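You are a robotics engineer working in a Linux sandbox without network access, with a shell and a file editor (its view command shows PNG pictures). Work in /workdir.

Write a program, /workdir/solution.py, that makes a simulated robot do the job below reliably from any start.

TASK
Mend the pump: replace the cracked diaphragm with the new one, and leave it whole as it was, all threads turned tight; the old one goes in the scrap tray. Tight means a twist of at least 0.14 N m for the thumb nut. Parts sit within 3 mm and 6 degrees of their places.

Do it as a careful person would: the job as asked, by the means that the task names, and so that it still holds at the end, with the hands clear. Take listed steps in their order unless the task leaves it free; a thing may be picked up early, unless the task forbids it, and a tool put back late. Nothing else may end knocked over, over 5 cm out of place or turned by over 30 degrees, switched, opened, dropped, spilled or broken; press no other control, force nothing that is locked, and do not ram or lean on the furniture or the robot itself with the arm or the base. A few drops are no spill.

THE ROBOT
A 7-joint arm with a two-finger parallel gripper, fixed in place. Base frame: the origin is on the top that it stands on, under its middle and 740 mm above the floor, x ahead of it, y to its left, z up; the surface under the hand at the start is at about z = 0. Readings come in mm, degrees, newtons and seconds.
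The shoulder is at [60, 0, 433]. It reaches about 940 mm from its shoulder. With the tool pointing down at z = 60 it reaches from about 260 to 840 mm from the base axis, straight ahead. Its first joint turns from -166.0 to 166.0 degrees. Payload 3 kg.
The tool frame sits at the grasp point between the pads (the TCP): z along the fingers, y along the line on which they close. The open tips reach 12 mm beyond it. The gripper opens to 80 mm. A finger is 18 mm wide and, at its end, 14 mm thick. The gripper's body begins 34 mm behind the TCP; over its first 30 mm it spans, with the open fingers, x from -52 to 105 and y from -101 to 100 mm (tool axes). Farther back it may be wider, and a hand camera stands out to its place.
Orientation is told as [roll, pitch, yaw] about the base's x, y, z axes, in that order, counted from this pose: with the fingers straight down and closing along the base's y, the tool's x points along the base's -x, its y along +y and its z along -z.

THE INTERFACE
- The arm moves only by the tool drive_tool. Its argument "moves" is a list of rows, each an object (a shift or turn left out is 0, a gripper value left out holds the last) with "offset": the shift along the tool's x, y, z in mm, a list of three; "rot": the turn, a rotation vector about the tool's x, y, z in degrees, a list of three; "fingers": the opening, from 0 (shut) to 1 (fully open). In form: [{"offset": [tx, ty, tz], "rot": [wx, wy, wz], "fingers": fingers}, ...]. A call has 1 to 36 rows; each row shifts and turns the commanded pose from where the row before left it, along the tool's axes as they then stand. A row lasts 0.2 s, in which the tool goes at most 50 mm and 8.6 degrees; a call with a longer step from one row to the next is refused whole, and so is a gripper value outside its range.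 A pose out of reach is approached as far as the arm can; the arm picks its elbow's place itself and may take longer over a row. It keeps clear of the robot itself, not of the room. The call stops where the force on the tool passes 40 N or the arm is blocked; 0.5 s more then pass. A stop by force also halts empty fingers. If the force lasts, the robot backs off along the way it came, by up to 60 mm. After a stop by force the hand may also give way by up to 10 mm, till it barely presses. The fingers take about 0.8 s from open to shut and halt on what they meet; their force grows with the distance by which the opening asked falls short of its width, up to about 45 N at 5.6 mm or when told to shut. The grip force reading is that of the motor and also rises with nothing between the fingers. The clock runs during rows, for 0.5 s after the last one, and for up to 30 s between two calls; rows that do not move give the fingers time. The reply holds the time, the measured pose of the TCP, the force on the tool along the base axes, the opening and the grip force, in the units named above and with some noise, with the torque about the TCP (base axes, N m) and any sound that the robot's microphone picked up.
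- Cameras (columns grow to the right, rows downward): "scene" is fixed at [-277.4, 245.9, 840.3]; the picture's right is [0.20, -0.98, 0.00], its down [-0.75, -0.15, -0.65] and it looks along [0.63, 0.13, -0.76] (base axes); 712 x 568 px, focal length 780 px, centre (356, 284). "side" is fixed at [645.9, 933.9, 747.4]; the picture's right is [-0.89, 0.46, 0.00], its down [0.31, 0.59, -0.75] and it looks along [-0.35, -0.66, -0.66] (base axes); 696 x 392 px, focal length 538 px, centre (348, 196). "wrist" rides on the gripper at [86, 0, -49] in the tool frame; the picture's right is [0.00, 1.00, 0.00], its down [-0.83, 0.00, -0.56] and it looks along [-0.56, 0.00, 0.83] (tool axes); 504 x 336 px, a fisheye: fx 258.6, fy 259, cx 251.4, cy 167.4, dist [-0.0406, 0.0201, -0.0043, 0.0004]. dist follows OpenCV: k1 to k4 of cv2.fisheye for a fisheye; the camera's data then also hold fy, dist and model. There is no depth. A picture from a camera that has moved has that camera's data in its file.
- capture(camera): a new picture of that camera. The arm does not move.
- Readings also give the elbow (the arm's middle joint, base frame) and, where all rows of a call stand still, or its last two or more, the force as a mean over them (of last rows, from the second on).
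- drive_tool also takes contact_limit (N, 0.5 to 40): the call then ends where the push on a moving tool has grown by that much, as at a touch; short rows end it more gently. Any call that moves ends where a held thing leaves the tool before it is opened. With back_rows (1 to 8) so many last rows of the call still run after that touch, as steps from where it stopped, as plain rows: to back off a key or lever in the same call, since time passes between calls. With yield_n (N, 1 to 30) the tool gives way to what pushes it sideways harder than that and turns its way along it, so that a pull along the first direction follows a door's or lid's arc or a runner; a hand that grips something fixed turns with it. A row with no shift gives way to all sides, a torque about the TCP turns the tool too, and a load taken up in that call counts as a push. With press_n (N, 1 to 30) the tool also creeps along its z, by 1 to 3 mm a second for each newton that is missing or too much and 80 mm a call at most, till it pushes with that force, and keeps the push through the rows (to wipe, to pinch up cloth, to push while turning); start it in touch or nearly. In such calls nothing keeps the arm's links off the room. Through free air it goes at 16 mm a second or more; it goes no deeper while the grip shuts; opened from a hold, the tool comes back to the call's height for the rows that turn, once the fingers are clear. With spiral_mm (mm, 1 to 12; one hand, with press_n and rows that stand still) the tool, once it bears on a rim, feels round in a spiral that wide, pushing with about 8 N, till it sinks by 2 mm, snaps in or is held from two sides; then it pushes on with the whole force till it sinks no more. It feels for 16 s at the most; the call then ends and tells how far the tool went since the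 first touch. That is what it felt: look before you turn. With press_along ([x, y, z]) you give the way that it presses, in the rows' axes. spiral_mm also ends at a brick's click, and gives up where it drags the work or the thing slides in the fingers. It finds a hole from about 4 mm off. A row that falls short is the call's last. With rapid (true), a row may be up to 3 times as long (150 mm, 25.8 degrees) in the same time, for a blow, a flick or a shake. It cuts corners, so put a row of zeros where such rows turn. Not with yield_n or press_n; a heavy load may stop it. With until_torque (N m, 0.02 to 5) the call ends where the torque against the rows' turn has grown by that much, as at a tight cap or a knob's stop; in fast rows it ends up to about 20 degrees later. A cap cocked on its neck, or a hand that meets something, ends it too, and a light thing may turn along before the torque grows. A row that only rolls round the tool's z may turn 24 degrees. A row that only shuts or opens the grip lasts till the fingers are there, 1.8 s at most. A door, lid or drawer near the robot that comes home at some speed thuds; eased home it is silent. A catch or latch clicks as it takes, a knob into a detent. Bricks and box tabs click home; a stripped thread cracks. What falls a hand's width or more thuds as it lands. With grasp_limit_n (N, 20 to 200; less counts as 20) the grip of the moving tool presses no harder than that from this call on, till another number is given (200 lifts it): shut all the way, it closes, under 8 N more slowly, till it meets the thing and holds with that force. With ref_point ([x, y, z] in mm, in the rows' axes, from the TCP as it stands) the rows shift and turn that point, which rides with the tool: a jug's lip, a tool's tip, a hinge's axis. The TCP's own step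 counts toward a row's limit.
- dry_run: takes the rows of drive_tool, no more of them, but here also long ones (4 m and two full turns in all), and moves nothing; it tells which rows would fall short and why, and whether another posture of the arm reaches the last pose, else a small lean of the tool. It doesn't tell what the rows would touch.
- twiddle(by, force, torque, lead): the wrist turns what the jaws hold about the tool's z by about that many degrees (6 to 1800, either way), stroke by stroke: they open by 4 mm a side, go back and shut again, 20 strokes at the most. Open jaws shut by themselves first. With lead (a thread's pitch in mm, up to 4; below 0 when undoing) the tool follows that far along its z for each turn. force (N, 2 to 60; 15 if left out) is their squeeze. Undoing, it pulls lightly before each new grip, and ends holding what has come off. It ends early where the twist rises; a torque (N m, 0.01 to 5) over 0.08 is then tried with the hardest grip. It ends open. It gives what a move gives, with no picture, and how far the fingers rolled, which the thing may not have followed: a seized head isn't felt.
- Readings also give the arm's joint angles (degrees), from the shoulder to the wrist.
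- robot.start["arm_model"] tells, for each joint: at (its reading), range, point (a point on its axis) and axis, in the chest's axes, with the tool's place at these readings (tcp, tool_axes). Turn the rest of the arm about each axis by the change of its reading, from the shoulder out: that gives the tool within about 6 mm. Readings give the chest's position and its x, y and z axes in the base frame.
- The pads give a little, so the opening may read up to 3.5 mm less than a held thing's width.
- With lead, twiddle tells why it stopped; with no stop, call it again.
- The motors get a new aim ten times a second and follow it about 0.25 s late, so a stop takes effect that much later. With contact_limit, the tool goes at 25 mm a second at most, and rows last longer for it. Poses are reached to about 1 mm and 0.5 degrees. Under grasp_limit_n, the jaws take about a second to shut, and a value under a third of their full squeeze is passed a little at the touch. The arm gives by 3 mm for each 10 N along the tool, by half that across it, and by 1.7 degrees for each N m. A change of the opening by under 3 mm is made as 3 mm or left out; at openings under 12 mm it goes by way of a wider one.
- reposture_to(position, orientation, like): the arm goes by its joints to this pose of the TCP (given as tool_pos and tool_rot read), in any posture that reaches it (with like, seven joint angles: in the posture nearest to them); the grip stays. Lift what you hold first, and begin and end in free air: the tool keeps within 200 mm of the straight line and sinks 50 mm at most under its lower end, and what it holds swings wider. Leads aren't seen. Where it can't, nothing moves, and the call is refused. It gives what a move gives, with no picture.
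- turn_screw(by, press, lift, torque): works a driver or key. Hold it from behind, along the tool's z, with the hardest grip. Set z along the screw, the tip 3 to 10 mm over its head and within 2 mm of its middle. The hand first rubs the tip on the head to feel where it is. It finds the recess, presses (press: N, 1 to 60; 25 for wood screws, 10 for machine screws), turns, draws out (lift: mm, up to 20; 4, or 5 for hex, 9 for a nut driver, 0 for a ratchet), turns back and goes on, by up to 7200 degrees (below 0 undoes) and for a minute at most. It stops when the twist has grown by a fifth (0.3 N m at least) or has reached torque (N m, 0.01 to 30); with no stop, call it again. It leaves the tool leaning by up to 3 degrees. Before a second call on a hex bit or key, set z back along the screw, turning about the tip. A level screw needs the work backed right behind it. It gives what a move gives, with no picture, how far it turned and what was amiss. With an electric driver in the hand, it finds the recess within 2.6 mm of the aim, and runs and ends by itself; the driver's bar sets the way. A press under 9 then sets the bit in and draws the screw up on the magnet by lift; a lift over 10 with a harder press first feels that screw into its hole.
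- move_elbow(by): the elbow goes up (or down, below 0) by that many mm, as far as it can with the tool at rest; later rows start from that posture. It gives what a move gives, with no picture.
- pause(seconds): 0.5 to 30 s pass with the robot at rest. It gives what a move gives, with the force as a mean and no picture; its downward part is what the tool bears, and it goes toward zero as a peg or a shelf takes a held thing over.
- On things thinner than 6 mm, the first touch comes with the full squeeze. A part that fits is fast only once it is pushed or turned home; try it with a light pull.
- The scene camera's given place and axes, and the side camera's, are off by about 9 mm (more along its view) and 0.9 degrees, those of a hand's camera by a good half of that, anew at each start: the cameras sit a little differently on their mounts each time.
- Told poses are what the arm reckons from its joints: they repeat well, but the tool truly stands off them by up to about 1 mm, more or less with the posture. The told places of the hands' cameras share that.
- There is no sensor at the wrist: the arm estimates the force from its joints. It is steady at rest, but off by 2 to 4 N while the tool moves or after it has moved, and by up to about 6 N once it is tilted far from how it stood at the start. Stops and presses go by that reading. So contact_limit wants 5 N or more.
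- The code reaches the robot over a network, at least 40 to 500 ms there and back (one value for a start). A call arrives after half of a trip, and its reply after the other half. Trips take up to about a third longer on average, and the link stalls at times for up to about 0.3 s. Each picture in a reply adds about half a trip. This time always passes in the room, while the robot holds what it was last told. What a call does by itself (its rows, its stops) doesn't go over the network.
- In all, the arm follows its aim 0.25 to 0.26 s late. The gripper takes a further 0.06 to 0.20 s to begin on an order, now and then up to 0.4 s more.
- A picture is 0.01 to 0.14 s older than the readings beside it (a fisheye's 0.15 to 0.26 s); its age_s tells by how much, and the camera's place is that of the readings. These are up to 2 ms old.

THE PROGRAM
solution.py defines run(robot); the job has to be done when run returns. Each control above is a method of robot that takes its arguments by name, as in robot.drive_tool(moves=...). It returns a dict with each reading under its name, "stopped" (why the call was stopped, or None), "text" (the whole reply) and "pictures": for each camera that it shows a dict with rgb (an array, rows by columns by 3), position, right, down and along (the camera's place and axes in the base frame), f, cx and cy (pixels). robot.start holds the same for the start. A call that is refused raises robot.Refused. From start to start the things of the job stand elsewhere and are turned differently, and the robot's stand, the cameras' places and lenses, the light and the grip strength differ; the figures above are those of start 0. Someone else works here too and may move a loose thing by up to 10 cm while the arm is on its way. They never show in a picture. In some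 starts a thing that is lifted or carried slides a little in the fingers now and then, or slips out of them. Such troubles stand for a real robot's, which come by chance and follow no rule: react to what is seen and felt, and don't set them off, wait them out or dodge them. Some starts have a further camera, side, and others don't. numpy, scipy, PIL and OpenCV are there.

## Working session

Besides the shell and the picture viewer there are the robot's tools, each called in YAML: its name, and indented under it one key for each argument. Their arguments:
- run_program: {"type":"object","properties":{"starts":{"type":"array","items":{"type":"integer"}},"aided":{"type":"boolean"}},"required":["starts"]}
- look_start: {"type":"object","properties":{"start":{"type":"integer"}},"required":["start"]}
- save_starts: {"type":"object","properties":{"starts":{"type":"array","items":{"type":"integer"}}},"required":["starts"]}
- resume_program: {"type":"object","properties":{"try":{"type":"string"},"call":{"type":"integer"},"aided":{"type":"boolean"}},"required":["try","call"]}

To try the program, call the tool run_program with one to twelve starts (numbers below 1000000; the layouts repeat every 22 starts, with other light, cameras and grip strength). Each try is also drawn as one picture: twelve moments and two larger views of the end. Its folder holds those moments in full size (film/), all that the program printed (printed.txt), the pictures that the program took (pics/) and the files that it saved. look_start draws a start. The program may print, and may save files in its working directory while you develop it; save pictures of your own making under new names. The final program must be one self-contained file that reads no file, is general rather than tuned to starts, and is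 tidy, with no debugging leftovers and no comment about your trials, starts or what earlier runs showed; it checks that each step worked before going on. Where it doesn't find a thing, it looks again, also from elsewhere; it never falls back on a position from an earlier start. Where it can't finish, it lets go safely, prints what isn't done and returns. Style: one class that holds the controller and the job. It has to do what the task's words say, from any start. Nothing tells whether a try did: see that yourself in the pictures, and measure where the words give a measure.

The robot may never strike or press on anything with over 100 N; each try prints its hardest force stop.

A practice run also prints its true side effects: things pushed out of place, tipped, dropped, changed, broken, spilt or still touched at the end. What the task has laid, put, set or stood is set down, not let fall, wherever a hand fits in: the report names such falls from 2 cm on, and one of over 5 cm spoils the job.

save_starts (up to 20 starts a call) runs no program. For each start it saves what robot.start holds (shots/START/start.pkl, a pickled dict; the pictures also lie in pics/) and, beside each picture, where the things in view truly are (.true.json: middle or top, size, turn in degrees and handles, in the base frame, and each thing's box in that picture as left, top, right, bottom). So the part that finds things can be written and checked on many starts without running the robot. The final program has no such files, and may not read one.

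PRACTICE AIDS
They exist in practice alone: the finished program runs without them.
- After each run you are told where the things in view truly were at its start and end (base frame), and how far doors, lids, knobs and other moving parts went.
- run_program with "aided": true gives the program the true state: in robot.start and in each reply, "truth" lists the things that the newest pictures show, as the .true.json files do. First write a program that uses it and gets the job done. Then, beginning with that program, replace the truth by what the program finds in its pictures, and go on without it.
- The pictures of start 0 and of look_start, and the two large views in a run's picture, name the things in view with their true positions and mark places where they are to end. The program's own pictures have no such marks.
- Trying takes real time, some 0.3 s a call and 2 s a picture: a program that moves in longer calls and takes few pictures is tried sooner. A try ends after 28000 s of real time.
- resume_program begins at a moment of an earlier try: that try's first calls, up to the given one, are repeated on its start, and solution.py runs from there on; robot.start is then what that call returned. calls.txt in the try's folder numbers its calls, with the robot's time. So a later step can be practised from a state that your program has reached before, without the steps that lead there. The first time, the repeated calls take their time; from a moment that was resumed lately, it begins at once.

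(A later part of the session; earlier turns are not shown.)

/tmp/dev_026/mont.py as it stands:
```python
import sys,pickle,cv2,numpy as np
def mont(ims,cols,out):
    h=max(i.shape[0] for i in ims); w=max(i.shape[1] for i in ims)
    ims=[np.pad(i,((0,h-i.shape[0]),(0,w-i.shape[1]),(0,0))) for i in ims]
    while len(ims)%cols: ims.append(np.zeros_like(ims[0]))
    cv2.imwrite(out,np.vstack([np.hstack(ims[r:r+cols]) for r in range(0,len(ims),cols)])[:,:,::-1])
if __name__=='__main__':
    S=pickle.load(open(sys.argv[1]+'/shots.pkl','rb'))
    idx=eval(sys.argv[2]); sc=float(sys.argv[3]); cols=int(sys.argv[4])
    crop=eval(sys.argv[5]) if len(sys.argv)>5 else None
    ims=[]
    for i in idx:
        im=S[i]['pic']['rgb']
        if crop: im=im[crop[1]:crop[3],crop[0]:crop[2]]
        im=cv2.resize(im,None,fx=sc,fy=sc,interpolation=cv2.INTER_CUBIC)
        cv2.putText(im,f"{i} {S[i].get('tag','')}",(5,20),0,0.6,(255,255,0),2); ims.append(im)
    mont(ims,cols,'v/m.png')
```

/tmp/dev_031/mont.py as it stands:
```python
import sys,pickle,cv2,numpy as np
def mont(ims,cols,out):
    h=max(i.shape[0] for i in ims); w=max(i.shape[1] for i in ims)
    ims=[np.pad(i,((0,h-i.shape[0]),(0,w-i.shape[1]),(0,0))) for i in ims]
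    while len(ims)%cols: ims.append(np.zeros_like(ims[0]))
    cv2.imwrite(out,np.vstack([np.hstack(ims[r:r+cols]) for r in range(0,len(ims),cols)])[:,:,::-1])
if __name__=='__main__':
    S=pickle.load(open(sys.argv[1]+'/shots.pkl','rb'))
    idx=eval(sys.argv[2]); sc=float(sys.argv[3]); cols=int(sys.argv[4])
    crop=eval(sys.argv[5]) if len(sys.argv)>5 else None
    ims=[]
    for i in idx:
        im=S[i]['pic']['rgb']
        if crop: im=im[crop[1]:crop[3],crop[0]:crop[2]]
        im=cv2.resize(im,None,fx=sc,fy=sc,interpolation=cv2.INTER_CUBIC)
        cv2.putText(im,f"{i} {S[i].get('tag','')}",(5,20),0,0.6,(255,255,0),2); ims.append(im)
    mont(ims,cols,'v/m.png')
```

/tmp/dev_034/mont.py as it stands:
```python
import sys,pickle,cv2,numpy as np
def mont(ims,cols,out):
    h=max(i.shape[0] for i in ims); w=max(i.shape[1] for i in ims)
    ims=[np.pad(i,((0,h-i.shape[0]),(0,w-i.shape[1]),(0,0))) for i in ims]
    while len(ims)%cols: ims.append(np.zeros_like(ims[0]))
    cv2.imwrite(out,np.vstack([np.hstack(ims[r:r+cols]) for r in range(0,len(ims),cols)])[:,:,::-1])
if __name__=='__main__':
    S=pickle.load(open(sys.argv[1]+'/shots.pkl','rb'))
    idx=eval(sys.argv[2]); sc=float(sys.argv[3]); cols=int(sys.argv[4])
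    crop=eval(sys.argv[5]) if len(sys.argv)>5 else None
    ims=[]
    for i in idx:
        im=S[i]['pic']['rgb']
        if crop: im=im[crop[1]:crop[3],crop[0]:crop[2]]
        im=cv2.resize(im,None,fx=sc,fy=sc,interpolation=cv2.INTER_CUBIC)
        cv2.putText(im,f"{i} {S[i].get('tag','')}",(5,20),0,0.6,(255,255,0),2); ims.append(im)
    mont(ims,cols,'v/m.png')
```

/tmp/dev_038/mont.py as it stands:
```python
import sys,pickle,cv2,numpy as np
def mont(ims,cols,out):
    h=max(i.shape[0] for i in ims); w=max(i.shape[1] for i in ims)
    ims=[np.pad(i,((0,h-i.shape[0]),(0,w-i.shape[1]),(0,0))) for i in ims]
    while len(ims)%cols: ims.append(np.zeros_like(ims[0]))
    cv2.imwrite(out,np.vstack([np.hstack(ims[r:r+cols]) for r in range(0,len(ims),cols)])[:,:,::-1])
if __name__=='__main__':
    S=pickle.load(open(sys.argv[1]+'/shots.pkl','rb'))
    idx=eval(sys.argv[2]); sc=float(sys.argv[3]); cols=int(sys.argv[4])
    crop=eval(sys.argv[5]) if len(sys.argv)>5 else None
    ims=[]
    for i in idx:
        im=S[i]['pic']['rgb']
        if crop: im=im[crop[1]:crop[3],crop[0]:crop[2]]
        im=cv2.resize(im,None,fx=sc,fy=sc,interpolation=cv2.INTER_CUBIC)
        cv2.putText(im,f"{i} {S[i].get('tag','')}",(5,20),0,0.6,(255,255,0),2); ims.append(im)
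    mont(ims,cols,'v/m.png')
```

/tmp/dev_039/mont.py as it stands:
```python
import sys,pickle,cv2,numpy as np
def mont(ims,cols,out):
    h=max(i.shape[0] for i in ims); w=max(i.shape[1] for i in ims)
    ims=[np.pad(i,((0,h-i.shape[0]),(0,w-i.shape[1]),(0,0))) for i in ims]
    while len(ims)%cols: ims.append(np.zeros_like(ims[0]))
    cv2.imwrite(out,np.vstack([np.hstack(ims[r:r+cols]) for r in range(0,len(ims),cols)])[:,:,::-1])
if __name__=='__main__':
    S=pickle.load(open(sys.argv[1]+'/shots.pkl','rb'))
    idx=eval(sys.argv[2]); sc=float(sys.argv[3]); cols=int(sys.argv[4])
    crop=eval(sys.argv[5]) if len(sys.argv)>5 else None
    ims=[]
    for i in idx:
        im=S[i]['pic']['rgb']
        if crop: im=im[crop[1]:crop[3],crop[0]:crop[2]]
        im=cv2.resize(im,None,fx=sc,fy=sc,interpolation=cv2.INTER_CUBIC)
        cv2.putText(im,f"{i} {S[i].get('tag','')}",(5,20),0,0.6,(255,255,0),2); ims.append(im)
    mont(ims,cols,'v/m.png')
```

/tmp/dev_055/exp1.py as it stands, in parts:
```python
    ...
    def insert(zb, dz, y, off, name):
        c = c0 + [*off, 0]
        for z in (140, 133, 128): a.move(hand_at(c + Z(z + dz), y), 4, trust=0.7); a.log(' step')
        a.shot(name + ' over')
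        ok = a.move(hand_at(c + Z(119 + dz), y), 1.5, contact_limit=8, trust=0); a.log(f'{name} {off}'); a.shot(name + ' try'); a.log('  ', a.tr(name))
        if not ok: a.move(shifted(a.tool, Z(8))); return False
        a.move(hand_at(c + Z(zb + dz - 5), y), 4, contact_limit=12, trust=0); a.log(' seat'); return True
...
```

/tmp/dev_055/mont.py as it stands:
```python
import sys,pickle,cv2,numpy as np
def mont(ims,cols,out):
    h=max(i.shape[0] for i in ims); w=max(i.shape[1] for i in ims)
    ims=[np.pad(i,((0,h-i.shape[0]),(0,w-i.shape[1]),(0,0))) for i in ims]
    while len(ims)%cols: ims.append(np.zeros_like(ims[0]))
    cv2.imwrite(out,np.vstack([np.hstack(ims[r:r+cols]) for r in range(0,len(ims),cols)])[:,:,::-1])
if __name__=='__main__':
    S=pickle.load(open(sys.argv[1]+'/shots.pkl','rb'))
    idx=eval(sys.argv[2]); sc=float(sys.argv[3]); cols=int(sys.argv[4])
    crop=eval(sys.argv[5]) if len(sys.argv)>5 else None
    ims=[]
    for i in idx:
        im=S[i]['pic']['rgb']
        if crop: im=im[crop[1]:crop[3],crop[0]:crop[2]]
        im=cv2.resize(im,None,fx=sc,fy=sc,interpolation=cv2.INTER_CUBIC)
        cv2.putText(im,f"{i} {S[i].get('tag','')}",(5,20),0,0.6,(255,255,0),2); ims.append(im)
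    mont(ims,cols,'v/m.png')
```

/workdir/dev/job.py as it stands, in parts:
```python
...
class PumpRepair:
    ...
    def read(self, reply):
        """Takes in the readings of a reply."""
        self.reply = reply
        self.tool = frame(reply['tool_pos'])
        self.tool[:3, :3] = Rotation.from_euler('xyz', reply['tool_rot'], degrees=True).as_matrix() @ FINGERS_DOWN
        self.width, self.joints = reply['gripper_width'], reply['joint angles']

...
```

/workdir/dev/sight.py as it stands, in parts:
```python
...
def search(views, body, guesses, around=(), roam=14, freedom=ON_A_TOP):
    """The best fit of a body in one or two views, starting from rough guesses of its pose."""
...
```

run_program:
  starts: [242,243,244,245,246,247,248,249,250,251,252]

```text
start 242: the program ran to its end; ended at 912 s after 542 calls; force stops 0; side effects: none; picture: runs/057_start242/film.png
truly, at the start (base frame, mm): new diaphragm middle [294.0, 318.0, 6.0], turned -97.0 degrees; valve plate middle [406.0, 371.0, 100.0], turned -135.0 degrees; seal ring middle [400.0, 378.0, 107.0], turned -135.0 degrees; pump head middle [406.0, 371.0, 121.0], turned -135.0 degrees; thumb nut middle [428.0, 350.0, 131.0], turned -135.0 degrees; thumb nut middle [410.0, 417.0, 131.0], turned -135.0 degrees; thumb nut middle [361.0, 368.0, 131.0], turned -135.0 degrees; cracked diaphragm middle [406.0, 371.0, 86.0], turned -135.0 degrees; scrap top [223.0, 131.0, 4.0], turned -132.0 degrees; leaflet middle [609.0, 254.0, 133.0], turned -137.0 degrees
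truly, at the end (base frame, mm): new diaphragm middle [403.0, 388.0, 86.0], turned -15.0 degrees; valve plate middle [407.0, 372.0, 100.0], turned -135.0 degrees; seal ring middle [400.0, 379.0, 106.0], turned -135.0 degrees; pump head middle [406.0, 372.0, 120.0], turned -135.0 degrees; thumb nut middle [428.0, 350.0, 130.0], turned 69.0 degrees; thumb nut middle [410.0, 417.0, 130.0], turned 81.0 degrees; thumb nut middle [361.0, 368.0, 130.0], turned 66.0 degrees; cracked diaphragm middle [245.0, 139.0, 10.0], turned 143.0 degrees; scrap top [223.0, 131.0, 4.0], turned -132.0 degrees; leaflet middle [609.0, 254.0, 133.0], turned -137.0 degrees; scrap tray middle [223.0, 131.0, 14.0], turned -132.0 degrees
The pump is mended.

start 243: the program ran to its end; ended at 657 s after 364 calls; force stops 0; side effects: none; picture: runs/057_start243/film.png
truly, at the start (base frame, mm): new diaphragm middle [337.0, 339.0, 6.0], turned 178.0 degrees; valve plate middle [230.0, 406.0, 100.0], turned 45.0 degrees; seal ring middle [237.0, 400.0, 107.0], turned 45.0 degrees; pump head middle [230.0, 406.0, 121.0], turned 45.0 degrees; thumb nut middle [209.0, 428.0, 131.0], turned 45.0 degrees; thumb nut middle [226.0, 361.0, 131.0], turned 45.0 degrees; thumb nut middle [275.0, 410.0, 131.0], turned 45.0 degrees; cracked diaphragm middle [230.0, 406.0, 86.0], turned 45.0 degrees; scrap top [414.0, 647.0, 4.0], turned 48.0 degrees; leaflet middle [89.0, 525.0, 133.0], turned 44.0 degrees
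truly, at the end (base frame, mm): new diaphragm middle [235.0, 390.0, 86.0], turned 165.0 degrees; valve plate middle [230.0, 407.0, 100.0], turned 46.0 degrees; seal ring middle [237.0, 400.0, 107.0], turned 46.0 degrees; pump head middle [230.0, 406.0, 121.0], turned 46.0 degrees; thumb nut middle [209.0, 428.0, 130.0], turned 49.0 degrees; thumb nut middle [105.0, 185.0, 10.0], turned 89.0 degrees; thumb nut middle [480.0, 451.0, 13.0], turned 140.0 degrees; cracked diaphragm middle [404.0, 650.0, 10.0], turned 76.0 degrees; scrap top [414.0, 647.0, 4.0], turned 48.0 degrees; leaflet middle [89.0, 525.0, 133.0], turned 44.0 degrees
The thumb nut slipped from the fingers.
Stopped: the thumb nut is not to be found. Not done: turn the thumb nuts tight.

start 244: the program ran to its end; ended at 1002 s after 530 calls; force stops 0; side effects: none; picture: runs/057_start244/film.png
truly, at the start (base frame, mm): new diaphragm middle [699.0, 495.0, 6.0], turned 20.0 degrees; valve plate middle [477.0, 301.0, 100.0], turned -135.0 degrees; seal ring middle [470.0, 307.0, 107.0], turned -135.0 degrees; pump head middle [477.0, 301.0, 121.0], turned -135.0 degrees; thumb nut middle [499.0, 279.0, 131.0], turned -135.0 degrees; thumb nut middle [481.0, 346.0, 131.0], turned -135.0 degrees; thumb nut middle [432.0, 297.0, 131.0], turned -135.0 degrees; cracked diaphragm middle [477.0, 301.0, 86.0], turned -135.0 degrees; scrap top [293.0, 60.0, 4.0], turned -132.0 degrees; leaflet middle [625.0, 107.0, 133.0], turned -133.0 degrees; scrap tray middle [293.0, 60.0, 14.0], turned -132.0 degrees
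truly, at the end (base frame, mm): new diaphragm middle [461.0, 304.0, 86.0], turned 105.0 degrees; valve plate middle [478.0, 301.0, 100.0], turned -134.0 degrees; seal ring middle [471.0, 308.0, 106.0], turned -134.0 degrees; pump head middle [478.0, 301.0, 120.0], turned -134.0 degrees; thumb nut middle [499.0, 279.0, 130.0], turned 53.0 degrees; thumb nut middle [481.0, 346.0, 130.0], turned 86.0 degrees; thumb nut middle [432.0, 297.0, 130.0], turned 75.0 degrees; cracked diaphragm middle [308.0, 59.0, 10.0], turned 150.0 degrees; scrap top [293.0, 60.0, 4.0], turned -132.0 degrees; leaflet middle [625.0, 107.0, 133.0], turned -133.0 degrees; scrap tray middle [293.0, 60.0, 14.0], turned -132.0 degrees
The pump is mended.

start 245: the program ran to its end; ended at 882 s after 504 calls; force stops 0; side effects: none; picture: runs/057_start245/film.png
truly, at the start (base frame, mm): new diaphragm middle [366.0, 209.0, 6.0], turned 28.0 degrees; valve plate middle [477.0, 301.0, 100.0], turned -135.0 degrees; seal ring middle [470.0, 307.0, 107.0], turned -135.0 degrees; pump head middle [477.0, 301.0, 121.0], turned -135.0 degrees; thumb nut middle [499.0, 279.0, 131.0], turned -135.0 degrees; thumb nut middle [481.0, 346.0, 131.0], turned -135.0 degrees; thumb nut middle [432.0, 297.0, 131.0], turned -135.0 degrees; cracked diaphragm middle [477.0, 301.0, 86.0], turned -135.0 degrees; scrap top [293.0, 60.0, 4.0], turned -132.0 degrees; leaflet middle [704.0, 138.0, 133.0], turned -143.0 degrees; scrap tray middle [293.0, 60.0, 14.0], turned -132.0 degrees
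truly, at the end (base frame, mm): new diaphragm middle [462.0, 305.0, 86.0], turned 105.0 degrees; valve plate middle [478.0, 301.0, 100.0], turned -135.0 degrees; pump head middle [477.0, 301.0, 120.0], turned -135.0 degrees; thumb nut middle [499.0, 279.0, 130.0], turned 55.0 degrees; thumb nut middle [481.0, 346.0, 130.0], turned 80.0 degrees; thumb nut middle [432.0, 297.0, 130.0], turned 71.0 degrees; cracked diaphragm middle [293.0, 49.0, 10.0], turned 180.0 degrees; scrap top [293.0, 60.0, 4.0], turned -132.0 degrees; leaflet middle [704.0, 138.0, 133.0], turned -143.0 degrees; scrap tray middle [293.0, 60.0, 14.0], turned -132.0 degrees
The pump is mended.

start 246: the program ran to its end; ended at 1218 s after 561 calls; force stops 0; side effects: none; picture: runs/057_start246/film.png
truly, at the start (base frame, mm): new diaphragm middle [271.0, 24.0, 6.0], turned 52.0 degrees; valve plate middle [301.0, 265.0, 100.0], turned 45.0 degrees; pump head middle [301.0, 265.0, 121.0], turned 45.0 degrees; thumb nut middle [279.0, 286.0, 131.0], turned 45.0 degrees; thumb nut middle [297.0, 220.0, 131.0], turned 45.0 degrees; thumb nut middle [346.0, 269.0, 131.0], turned 45.0 degrees; cracked diaphragm middle [301.0, 265.0, 86.0], turned 45.0 degrees; scrap top [484.0, 506.0, 4.0], turned 48.0 degrees; leaflet middle [175.0, 505.0, 133.0], turned 55.0 degrees; scrap tray middle [484.0, 506.0, 14.0], turned 48.0 degrees
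truly, at the end (base frame, mm): new diaphragm middle [306.0, 248.0, 86.0], turned 165.0 degrees; valve plate middle [300.0, 265.0, 100.0], turned 46.0 degrees; pump head middle [301.0, 265.0, 120.0], turned 45.0 degrees; thumb nut middle [279.0, 286.0, 130.0], turned -133.0 degrees; thumb nut middle [297.0, 220.0, 130.0], turned -100.0 degrees; thumb nut middle [346.0, 269.0, 130.0], turned 85.0 degrees; cracked diaphragm middle [475.0, 508.0, 10.0], turned 65.0 degrees; scrap top [484.0, 506.0, 4.0], turned 48.0 degrees; leaflet middle [175.0, 505.0, 133.0], turned 55.0 degrees; scrap tray middle [484.0, 506.0, 14.0], turned 48.0 degrees
The thumb nut slipped from the fingers.
The pump head slipped from the fingers.
The pump is mended.

start 247: the program ran to its end; ended at 993 s after 500 calls; force stops 0; side effects: none; picture: runs/057_start247/film.png
truly, at the start (base frame, mm): new diaphragm middle [264.0, 51.0, 6.0], turned 179.0 degrees; valve plate middle [500.0, 25.0, 100.0], turned 0.0 degrees; seal ring middle [500.0, 15.0, 107.0], turned 0.0 degrees; pump head middle [500.0, 25.0, 121.0], turned 0.0 degrees; thumb nut middle [500.0, 55.0, 131.0], turned 0.0 degrees; thumb nut middle [465.0, -5.0, 131.0], turned 0.0 degrees; thumb nut middle [535.0, -5.0, 131.0], turned 0.0 degrees; cracked diaphragm middle [500.0, 25.0, 86.0], turned 0.0 degrees; scrap top [800.0, 65.0, 4.0], turned 3.0 degrees; leaflet middle [458.0, 295.0, 133.0], turned -9.0 degrees
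truly, at the end (base frame, mm): new diaphragm middle [492.0, 10.0, 86.0], turned 120.0 degrees; valve plate middle [500.0, 25.0, 100.0], turned 0.0 degrees; pump head middle [499.0, 25.0, 120.0], turned 0.0 degrees; thumb nut middle [500.0, 55.0, 130.0], turned -172.0 degrees; thumb nut middle [465.0, -5.0, 130.0], turned -143.0 degrees; thumb nut middle [535.0, -5.0, 130.0], turned -133.0 degrees; cracked diaphragm middle [797.0, 73.0, 10.0], turned 20.0 degrees; scrap top [800.0, 65.0, 4.0], turned 3.0 degrees; leaflet middle [458.0, 295.0, 133.0], turned -9.0 degrees; scrap tray middle [800.0, 65.0, 14.0], turned 3.0 degrees
The pump is mended.

start 248: the program ran to its end; ended at 1164 s after 657 calls; force stops 0; side effects: none; picture: runs/057_start248/film.png
truly, at the start (base frame, mm): new diaphragm middle [436.0, 197.0, 6.0], turned -125.0 degrees; valve plate middle [350.0, 125.0, 100.0], turned 0.0 degrees; seal ring middle [350.0, 115.0, 107.0], turned 0.0 degrees; pump head middle [350.0, 125.0, 121.0], turned 0.0 degrees; thumb nut middle [350.0, 155.0, 131.0], turned 0.0 degrees; thumb nut middle [315.0, 95.0, 131.0], turned 0.0 degrees; thumb nut middle [385.0, 95.0, 131.0], turned 0.0 degrees; cracked diaphragm middle [350.0, 125.0, 86.0], turned 0.0 degrees; scrap top [650.0, 165.0, 4.0], turned 3.0 degrees; leaflet middle [363.0, 445.0, 133.0], turned 4.0 degrees
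truly, at the end (base frame, mm): new diaphragm middle [358.0, 109.0, 86.0], turned -120.0 degrees; valve plate middle [349.0, 124.0, 100.0], turned 0.0 degrees; seal ring middle [349.0, 114.0, 106.0], turned 0.0 degrees; pump head middle [349.0, 125.0, 120.0], turned 0.0 degrees; thumb nut middle [350.0, 155.0, 130.0], turned 167.0 degrees; thumb nut middle [315.0, 95.0, 130.0], turned -25.0 degrees; thumb nut middle [385.0, 95.0, 130.0], turned -145.0 degrees; cracked diaphragm middle [649.0, 172.0, 10.0], turned 30.0 degrees; scrap top [655.0, 164.0, 4.0], turned 1.0 degrees; leaflet middle [363.0, 445.0, 133.0], turned 4.0 degrees; scrap tray middle [655.0, 164.0, 14.0], turned 1.0 degrees
The thumb nut slipped from the fingers.
The thumb nut slipped from the fingers.
The thumb nut slipped from the fingers.
The thumb nut slipped from the fingers.
The thumb nut slipped from the fingers.
The pump is mended.

start 249: the program ran to its end; ended at 914 s after 520 calls; force stops 0; side effects: none; picture: runs/057_start249/film.png
truly, at the start (base frame, mm): new diaphragm middle [496.0, 461.0, 6.0], turned 139.0 degrees; valve plate middle [406.0, 371.0, 100.0], turned -135.0 degrees; seal ring middle [400.0, 378.0, 107.0], turned -135.0 degrees; pump head middle [406.0, 371.0, 121.0], turned -135.0 degrees; thumb nut middle [428.0, 350.0, 131.0], turned -135.0 degrees; thumb nut middle [410.0, 417.0, 131.0], turned -135.0 degrees; thumb nut middle [361.0, 368.0, 131.0], turned -135.0 degrees; cracked diaphragm middle [406.0, 371.0, 86.0], turned -135.0 degrees; scrap top [223.0, 131.0, 4.0], turned -132.0 degrees; leaflet middle [646.0, 217.0, 133.0], turned -118.0 degrees; scrap tray middle [223.0, 131.0, 14.0], turned -132.0 degrees
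truly, at the end (base frame, mm): new diaphragm middle [391.0, 376.0, 86.0], turned 105.0 degrees; valve plate middle [407.0, 371.0, 100.0], turned -135.0 degrees; pump head middle [406.0, 371.0, 120.0], turned -134.0 degrees; thumb nut middle [428.0, 350.0, 130.0], turned 49.0 degrees; thumb nut middle [410.0, 417.0, 130.0], turned 68.0 degrees; thumb nut middle [361.0, 368.0, 130.0], turned 61.0 degrees; cracked diaphragm middle [245.0, 137.0, 10.0], turned 157.0 degrees; scrap top [223.0, 131.0, 4.0], turned -132.0 degrees; leaflet middle [646.0, 217.0, 133.0], turned -118.0 degrees; scrap tray middle [223.0, 131.0, 14.0], turned -132.0 degrees
The pump is mended.

start 250: the program ran to its end; ended at 917 s after 619 calls; force stops 0; side effects: none; picture: runs/057_start250/film.png
truly, at the start (base frame, mm): new diaphragm middle [394.0, 364.0, 6.0], turned 79.0 degrees; valve plate middle [336.0, 442.0, 100.0], turned -135.0 degrees; pump head middle [336.0, 442.0, 121.0], turned -135.0 degrees; thumb nut middle [357.0, 421.0, 131.0], turned -135.0 degrees; thumb nut middle [339.0, 488.0, 131.0], turned -135.0 degrees; thumb nut middle [290.0, 439.0, 131.0], turned -135.0 degrees; cracked diaphragm middle [336.0, 442.0, 86.0], turned -135.0 degrees; scrap top [152.0, 202.0, 4.0], turned -132.0 degrees; leaflet middle [563.0, 216.0, 133.0], turned -133.0 degrees
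truly, at the end (base frame, mm): new diaphragm middle [320.0, 447.0, 86.0], turned 105.0 degrees; valve plate middle [336.0, 443.0, 100.0], turned -134.0 degrees; seal ring middle [330.0, 450.0, 106.0], turned -134.0 degrees; pump head middle [336.0, 443.0, 120.0], turned -135.0 degrees; thumb nut middle [357.0, 421.0, 130.0], turned 39.0 degrees; thumb nut middle [339.0, 488.0, 130.0], turned 84.0 degrees; thumb nut middle [290.0, 439.0, 130.0], turned 85.0 degrees; cracked diaphragm middle [156.0, 213.0, 10.0], turned 156.0 degrees; scrap top [152.0, 202.0, 4.0], turned -132.0 degrees; leaflet middle [563.0, 216.0, 133.0], turned -133.0 degrees; scrap tray middle [152.0, 202.0, 14.0], turned -132.0 degrees
The pump is mended.

start 251: the program ran to its end; ended at 1018 s after 574 calls; force stops 0; side effects: none; picture: runs/057_start251/film.png
truly, at the start (base frame, mm): new diaphragm middle [263.0, -61.0, 6.0], turned -20.0 degrees; valve plate middle [500.0, 25.0, 100.0], turned 0.0 degrees; seal ring middle [500.0, 15.0, 107.0], turned 0.0 degrees; pump head middle [500.0, 25.0, 121.0], turned 0.0 degrees; thumb nut middle [500.0, 55.0, 131.0], turned 0.0 degrees; thumb nut middle [465.0, -5.0, 131.0], turned 0.0 degrees; thumb nut middle [535.0, -5.0, 131.0], turned 0.0 degrees; cracked diaphragm middle [500.0, 25.0, 86.0], turned 0.0 degrees; scrap top [800.0, 65.0, 4.0], turned 3.0 degrees
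truly, at the end (base frame, mm): new diaphragm middle [500.0, 25.0, 86.0], turned 0.0 degrees; valve plate middle [500.0, 24.0, 100.0], turned 0.0 degrees; seal ring middle [500.0, 14.0, 106.0], turned 0.0 degrees; pump head middle [500.0, 25.0, 120.0], turned 0.0 degrees; thumb nut middle [500.0, 55.0, 130.0], turned -132.0 degrees; thumb nut middle [465.0, -5.0, 130.0], turned -145.0 degrees; thumb nut middle [535.0, -5.0, 130.0], turned 90.0 degrees; cracked diaphragm middle [798.0, 74.0, 10.0], turned 16.0 degrees; scrap top [800.0, 65.0, 4.0], turned 3.0 degrees; leaflet middle [551.0, 316.0, 133.0], turned 4.0 degrees; scrap tray middle [800.0, 65.0, 14.0], turned 3.0 degrees
The thumb nut slipped from the fingers.
The pump is mended.

start 252: the program ran to its end; ended at 928 s after 502 calls; force stops 0; side effects: none; picture: runs/057_start252/film.png
truly, at the start (base frame, mm): new diaphragm middle [603.0, 481.0, 6.0], turned -31.0 degrees; valve plate middle [477.0, 301.0, 100.0], turned -135.0 degrees; seal ring middle [470.0, 307.0, 107.0], turned -135.0 degrees; pump head middle [477.0, 301.0, 121.0], turned -135.0 degrees; thumb nut middle [499.0, 279.0, 131.0], turned -135.0 degrees; thumb nut middle [481.0, 346.0, 131.0], turned -135.0 degrees; thumb nut middle [432.0, 297.0, 131.0], turned -135.0 degrees; cracked diaphragm middle [477.0, 301.0, 86.0], turned -135.0 degrees; scrap top [293.0, 60.0, 4.0], turned -132.0 degrees
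truly, at the end (base frame, mm): new diaphragm middle [473.0, 316.0, 86.0], turned -15.0 degrees; valve plate middle [478.0, 301.0, 100.0], turned -135.0 degrees; seal ring middle [471.0, 308.0, 106.0], turned -135.0 degrees; pump head middle [477.0, 301.0, 120.0], turned -135.0 degrees; thumb nut middle [499.0, 279.0, 130.0], turned 57.0 degrees; thumb nut middle [481.0, 346.0, 130.0], turned 96.0 degrees; thumb nut middle [432.0, 297.0, 130.0], turned 82.0 degrees; cracked diaphragm middle [295.0, 59.0, 10.0], turned 151.0 degrees; scrap top [293.0, 60.0, 4.0], turned -132.0 degrees; leaflet middle [558.0, 59.0, 133.0], turned -137.0 degrees; scrap tray middle [293.0, 60.0, 14.0], turned -132.0 degrees
The pump is mended.
```

View /workdir/runs/057_start243/film.png

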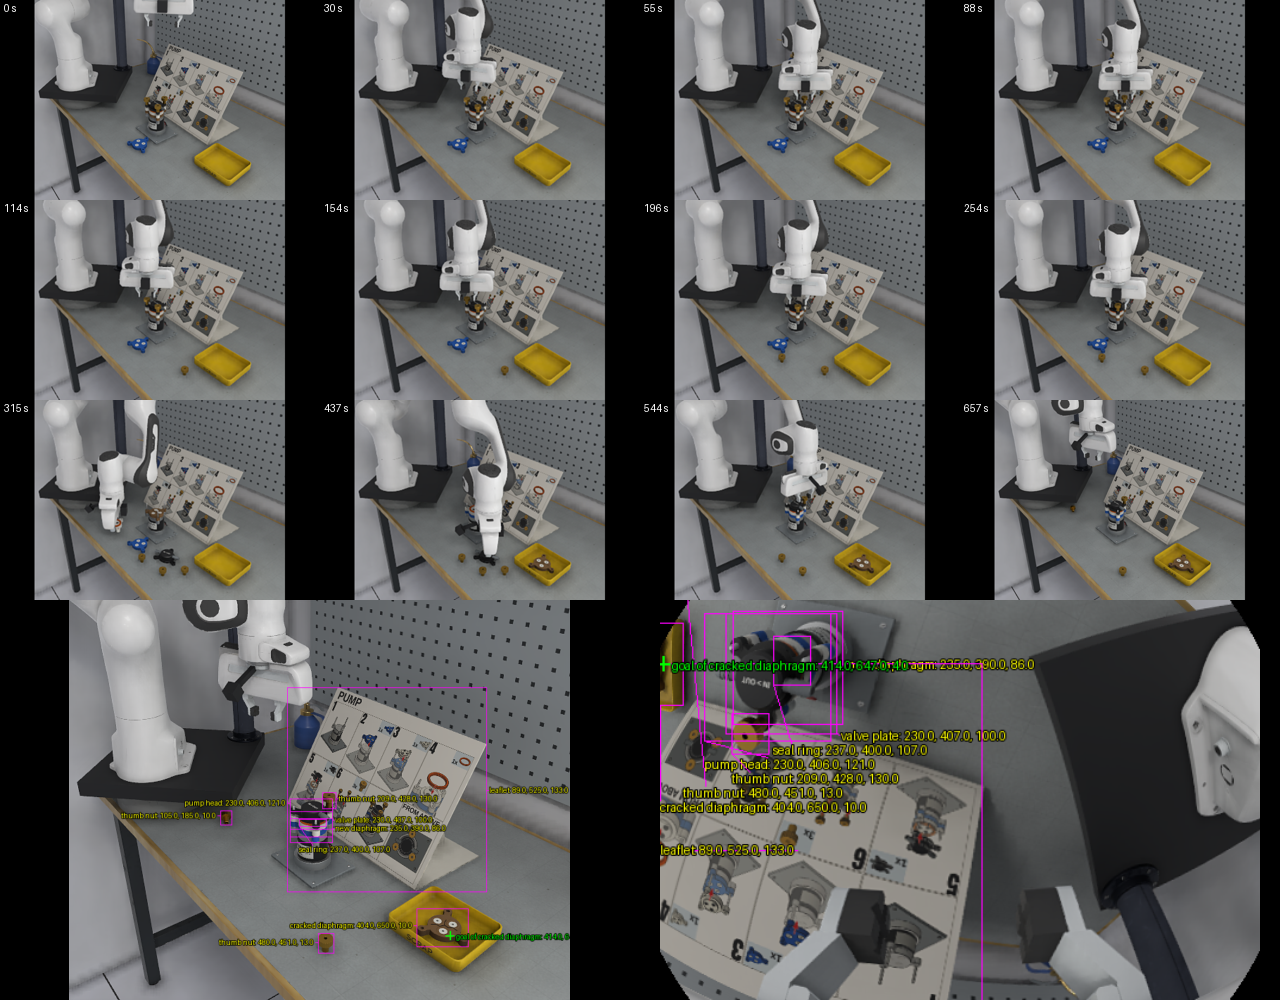

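```bash
cd /workdir; ls runs/057_start243 runs/057_start243/pics | head -30; head -5 runs/057_start243/calls.txt; cat dev/odd.py
```

```text
runs/057_start243:
calls.txt
film
film.png
pics
printed.txt
solution.py

runs/057_start243/pics:
000_scene.json
000_scene.png
000_side.json
000_side.png
000_wrist.json
000_wrist.png
002_wrist.json
002_wrist.png
005_wrist.json
005_wrist.png
007_wrist.json
007_wrist.png
010_wrist.json
010_wrist.png
012_wrist.json
012_wrist.png
015_wrist.json
015_wrist.png
046_wrist.json
046_wrist.png
050_wrist.json
1 3.6 s drive_tool
2 3.7 s capture
3 5.5 s drive_tool
4 5.6 s capture
5 7.5 s drive_tool
"""irregular events of runs: odd.py PREFIX"""
import sys,glob,re,collections
for r in sorted(glob.glob(f'/workdir/runs/{sys.argv[1]}*')):
    L=open(r+'/log.txt').read().splitlines(); c=collections.Counter(l.split()[1] for l in L if len(l.split())>1)
    dry=open(r+'/calls.txt').read().count('dry_run')
    print('==',r.split('/')[-1],'picks',c['pick'],'parks',c['park'],'unwind',c['unwind'],'recog',c['recognise='],'dry',dry,'|',open(r+'/printed.txt').read().strip()[:70])
    for l in L:
        if re.search(r'SHORT|LEANT|dropped|CLUMSY|SOUND|(pick|grip|down|nut|tighten)= False|at_home.*False|blocked|passed|Error|File',l) or (' ! ' in l and not re.search('F changed|torque g|held thing',l)): print('  ',re.sub(' +',' ',l)[:120])
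```

```bash
cd /workdir; cat > /tmp/t90.py <<'EOF'
import sys,glob,re,math
for r in sorted(sum([glob.glob(f'/workdir/runs/{k}*') for k in sys.argv[1].split(',')],[])):
    L=open(r+'/log.txt').read().splitlines()
    m=next((re.search(r'\(([-\d.]+),([-\d.]+)',l) for l in L if 'survey=' in l),None)
    if not m: continue
    P=(float(m[1]),float(m[2]))
    for i,l in enumerate(L):
        if 'dropped= True' in l:
            pre=[x for x in L[max(0,i-3):i] if ' ! ' in x or 'CLUMSY' in x]
            if not pre: print(r[-12:],'?',l); continue
            p=[float(x) for x in re.search(r'\[(.*?)\]',pre[-1])[1].split(',')]
            ctx=next((x.split()[1] for x in L[i::-1] if x.split()[1] in('park','start_nut','pick','thread_on','scrap','set_down','unscrew')),'')
            nxt=next((x for x in L[i:] if 'locate' in x),'')
            m=re.search(r'locate= (\w+).*\(([-\d.]+),([-\d.]+),([-\d.]+) y\S+ t([\d.]+v?)',nxt)
            s='LOST' if not m else f"{m[1]} went {math.dist(p[:2],(float(m[2]),float(m[3]))):.0f} z{float(m[4]):.0f} t{m[5]}"
            print(r.split('/')[-1][:12],'C' if 'CLUMSY' in pre[-1] else 'nat',ctx,f"r{math.dist(p[:2],P):.0f} z{p[2]:.0f}",s)
EOF
python3 /tmp/t90.py 026,032,037,038,052; echo; python3 /tmp/t90.py 053 | cut -d' ' -f3- | sort -k2.2n | column -c 200
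```

```text
026_start19 nat park r122 z178 thumb went 13 z0 t0.0
032_start70 nat start_nut r160 z177 thumb went 93 z12 t90.0
032_start70 nat park r167 z181 thumb went 33 z26 t0.0v
032_start70 nat pick r161 z37 thumb went 17 z12 t90.0
032_start73 nat park r10 z177 LOST
037_start111 nat start_nut r123 z167 thumb went 16 z0 t0.0
037_start112 nat park r76 z178 thumb went 90 z5 t68.0
037_start112 nat scrap r200 z180 scrap went 111 z0 t0.0
037_start112 nat start_nut r99 z178 thumb went 11 z0 t0.0
037_start118 nat park r164 z178 thumb went 10 z0 t0.0
037_start118 nat park r167 z166 thumb went 179 z5 t68.0
037_start118 nat start_nut r88 z179 thumb went 11 z0 t0.0
038_start133 nat start_nut r136 z166 thumb went 20 z5 t68.0
038_start135 nat park r138 z177 thumb went 211 z12 t90.0
052_start170 nat park r130 z177 thumb went 20 z0 t0.0
052_start880 nat start_nut r154 z166 thumb went 71 z26 t0.0v
052_start880 nat park r162 z165 thumb went 354 z26 t0.0v
bash: column: command not found
```

```bash
cd /workdir; python3 /tmp/t90.py 053 | cut -d' ' -f3- | sed 's/thumb went //' | sort -t z -k2,2n | paste - - - | expand -t 42; grep -n -B3 -A1 "held thing" runs/037_start112/log.txt | cut -c1-150 | head -30
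```

```text
pick r178 z42 30 z26 t0.0v                set_down r165 z51 144 z26 t0.0v           set_down r166 z57 1 z0 t0.0
set_down r166 z57 3 z0 t0.0               set_down r166 z57 4 z0 t0.0               set_down r167 z57 166 z12 t90.0
set_down r167 z57 38 z26 t0.0v            set_down r215 z57 4 z0 t0.0               set_down r274 z57 1 z0 t0.0
set_down r165 z58 3 z0 t0.0               set_down r166 z58 1 z0 t0.0               set_down r167 z58 51 z26 t0.0v
set_down r160 z131 24 z5 t68.0            set_down r165 z137 LOST                   start_nut r40 z167 0 z123 t0.0
start_nut r40 z167 70 z26 t0.0v           park r133 z170 57 z5 t68.0                park r168 z170 20 z5 t68.0
park r148 z172 3 z26 t0.0v                park r212 z173 21 z26 t0.0v               park r158 z174 LOST
park r116 z175 27 z5 t68.0                park r166 z175 34 z12 t90.0               park r166 z175 52 z12 t90.0
park r172 z175 11 z12 t90.0               park r171 z176 289 z12 t90.0              park r213 z176 LOST
set_down r166 z176 37 z26 t0.0v           park r155 z177 28 z0 t0.0                 park r61 z177 18 z26 t0.0v
park r73 z177 23 z5 t68.0                 set_down r163 z177 338 z5 t68.0           park r135 z178 32 z0 t0.0
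park r156 z178 20 z0 t0.0                 park r166 z178 6 z-0 t0.0                 park r220 z178 200 z5 t68.0
park r55 z178 131 z5 t68.0                park r60 z178 190 z26 t0.0v               start_nut r100 z178 18 z0 t0.0
start_nut r129 z178 19 z0 t0.0            start_nut r155 z178 12 z0 t0.0            start_nut r165 z178 215 z26 t0.0v
start_nut r48 z178 25 z7 t5.1             start_nut r56 z178 15 z7 t4.9             park r72 z179 192 z5 t68.0
start_nut r156 z179 130 z26 t0.0v         start_nut r89 z179 11 z0 t0.0             park r166 z180 91 z12 t90.0
11-97  bring thumb  
12-97   park
13-97    measure_grip= True #6 (-0.5,-0.2,24.9 y0.0 t0.3v) w24.2
14:100    ! [524.5, 360.7, 177.6] 151 w 0.0 q -1 -114 row 9: the held thing left the tool; the commanded pose is n
15-100    SOUND thud, thud
--
60-346  pick cracked #31
61-346   best_grip= cracked (470.3,307.5,94.2 y-224.9 t0.0v) 70 
62-360  scrap
63:363   ! [378.5, 129.6, 180.1] 43 w 0.0 q 1 -21 row 13: the held thing left the tool; the commanded pose is 
64-363   SOUND thud
--
152-779  pick thumb #84
153-779   best_grip= thumb (318.2,239.1,26.0 y90.0 t0.0v) 37 
154-792  start_nut 330
155:796   ! [378.7, 269.0, 178.4] 156 w 0.0 q 53 -85 row 12: the held thing left the tool; the commanded pose is 
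156-796   SOUND thud
```

```bash
cd /workdir; python3 - <<'EOF'
import glob,json,cv2,sys,numpy as np
sys.path.insert(0,'dev')
from mont import mont
r='runs/057_start248'
T={int(l.split()[0]):float(l.split()[1]) for l in open(r+'/calls.txt')}
P=sorted(glob.glob(r+'/pics/*_wrist.png')); print(len(P))
ims=[]
for p in P[7:]:
    n=int(p.split('/')[-1][:3]); im=cv2.resize(cv2.imread(p)[:,40:464,::-1],None,fx=.42,fy=.42,interpolation=cv2.INTER_AREA).copy()
    cv2.putText(im,f"{n} {T[n]:.0f}s",(3,12),0,0.4,(255,255,0),1); ims.append(im)
mont(ims[:100],10,'v/m.png')
EOF
```

```text
116Traceback (most recent call last):
  File "<stdin>", line 10, in <module>
KeyError: 710
```

View /workdir/v/m.png

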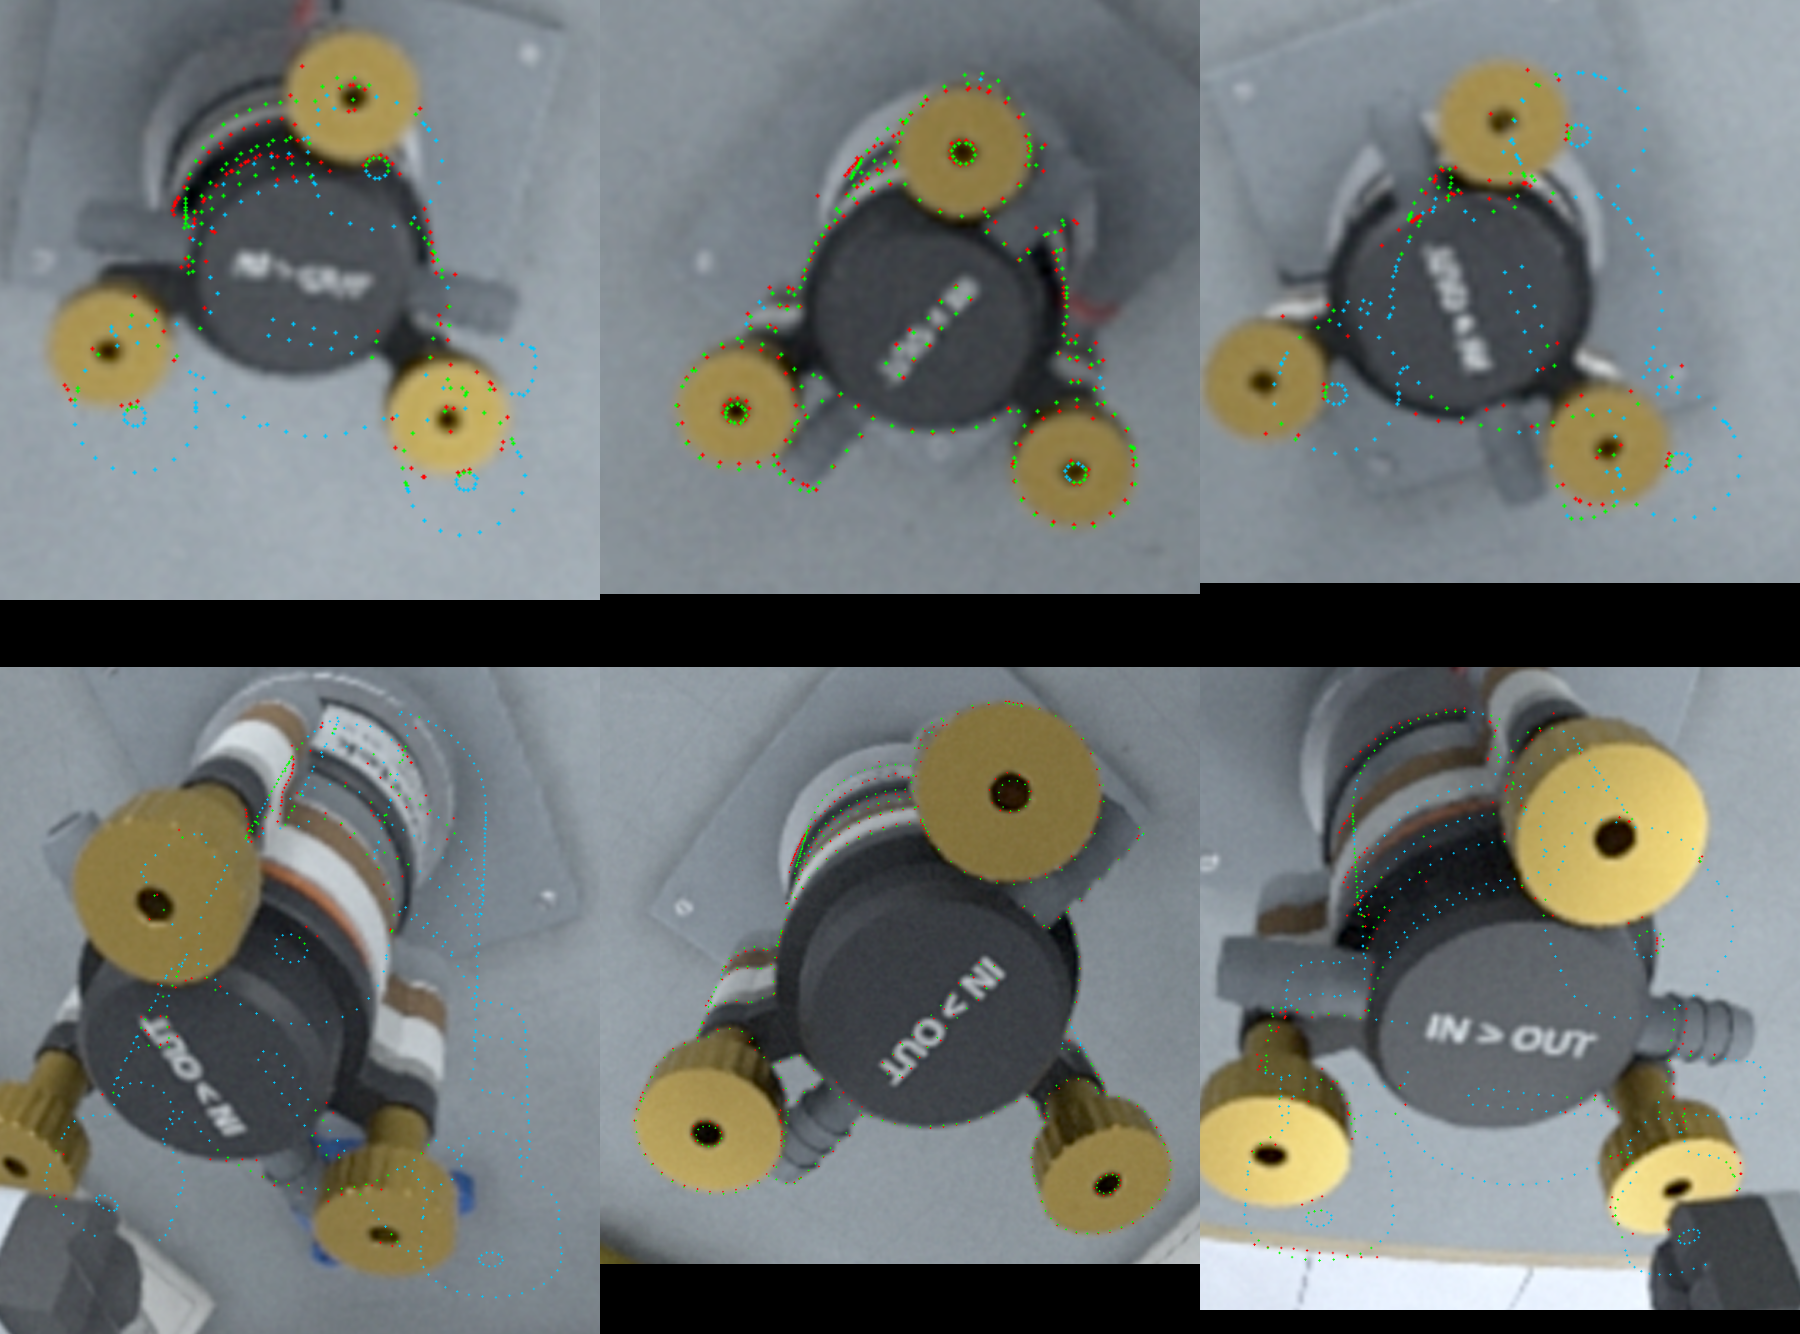

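```bash
cd /workdir; python3 - <<'EOF'
import glob,json,cv2,sys,numpy as np
sys.path.insert(0,'dev')
from mont import mont
r='runs/057_start248'
P=sorted(glob.glob(r+'/pics/*_wrist.png')); print(len(P))
ims=[]
for p in P[7:]:
    n=int(p.split('/')[-1][:3]); im=cv2.resize(cv2.imread(p)[:,40:464,::-1],None,fx=.36,fy=.36,interpolation=cv2.INTER_AREA).copy()
    cv2.putText(im,f"{n}",(3,12),0,0.4,(255,255,0),1); ims.append(im)
mont(ims[:110],11,'v/m2.png')
EOF
```

```text
116
```

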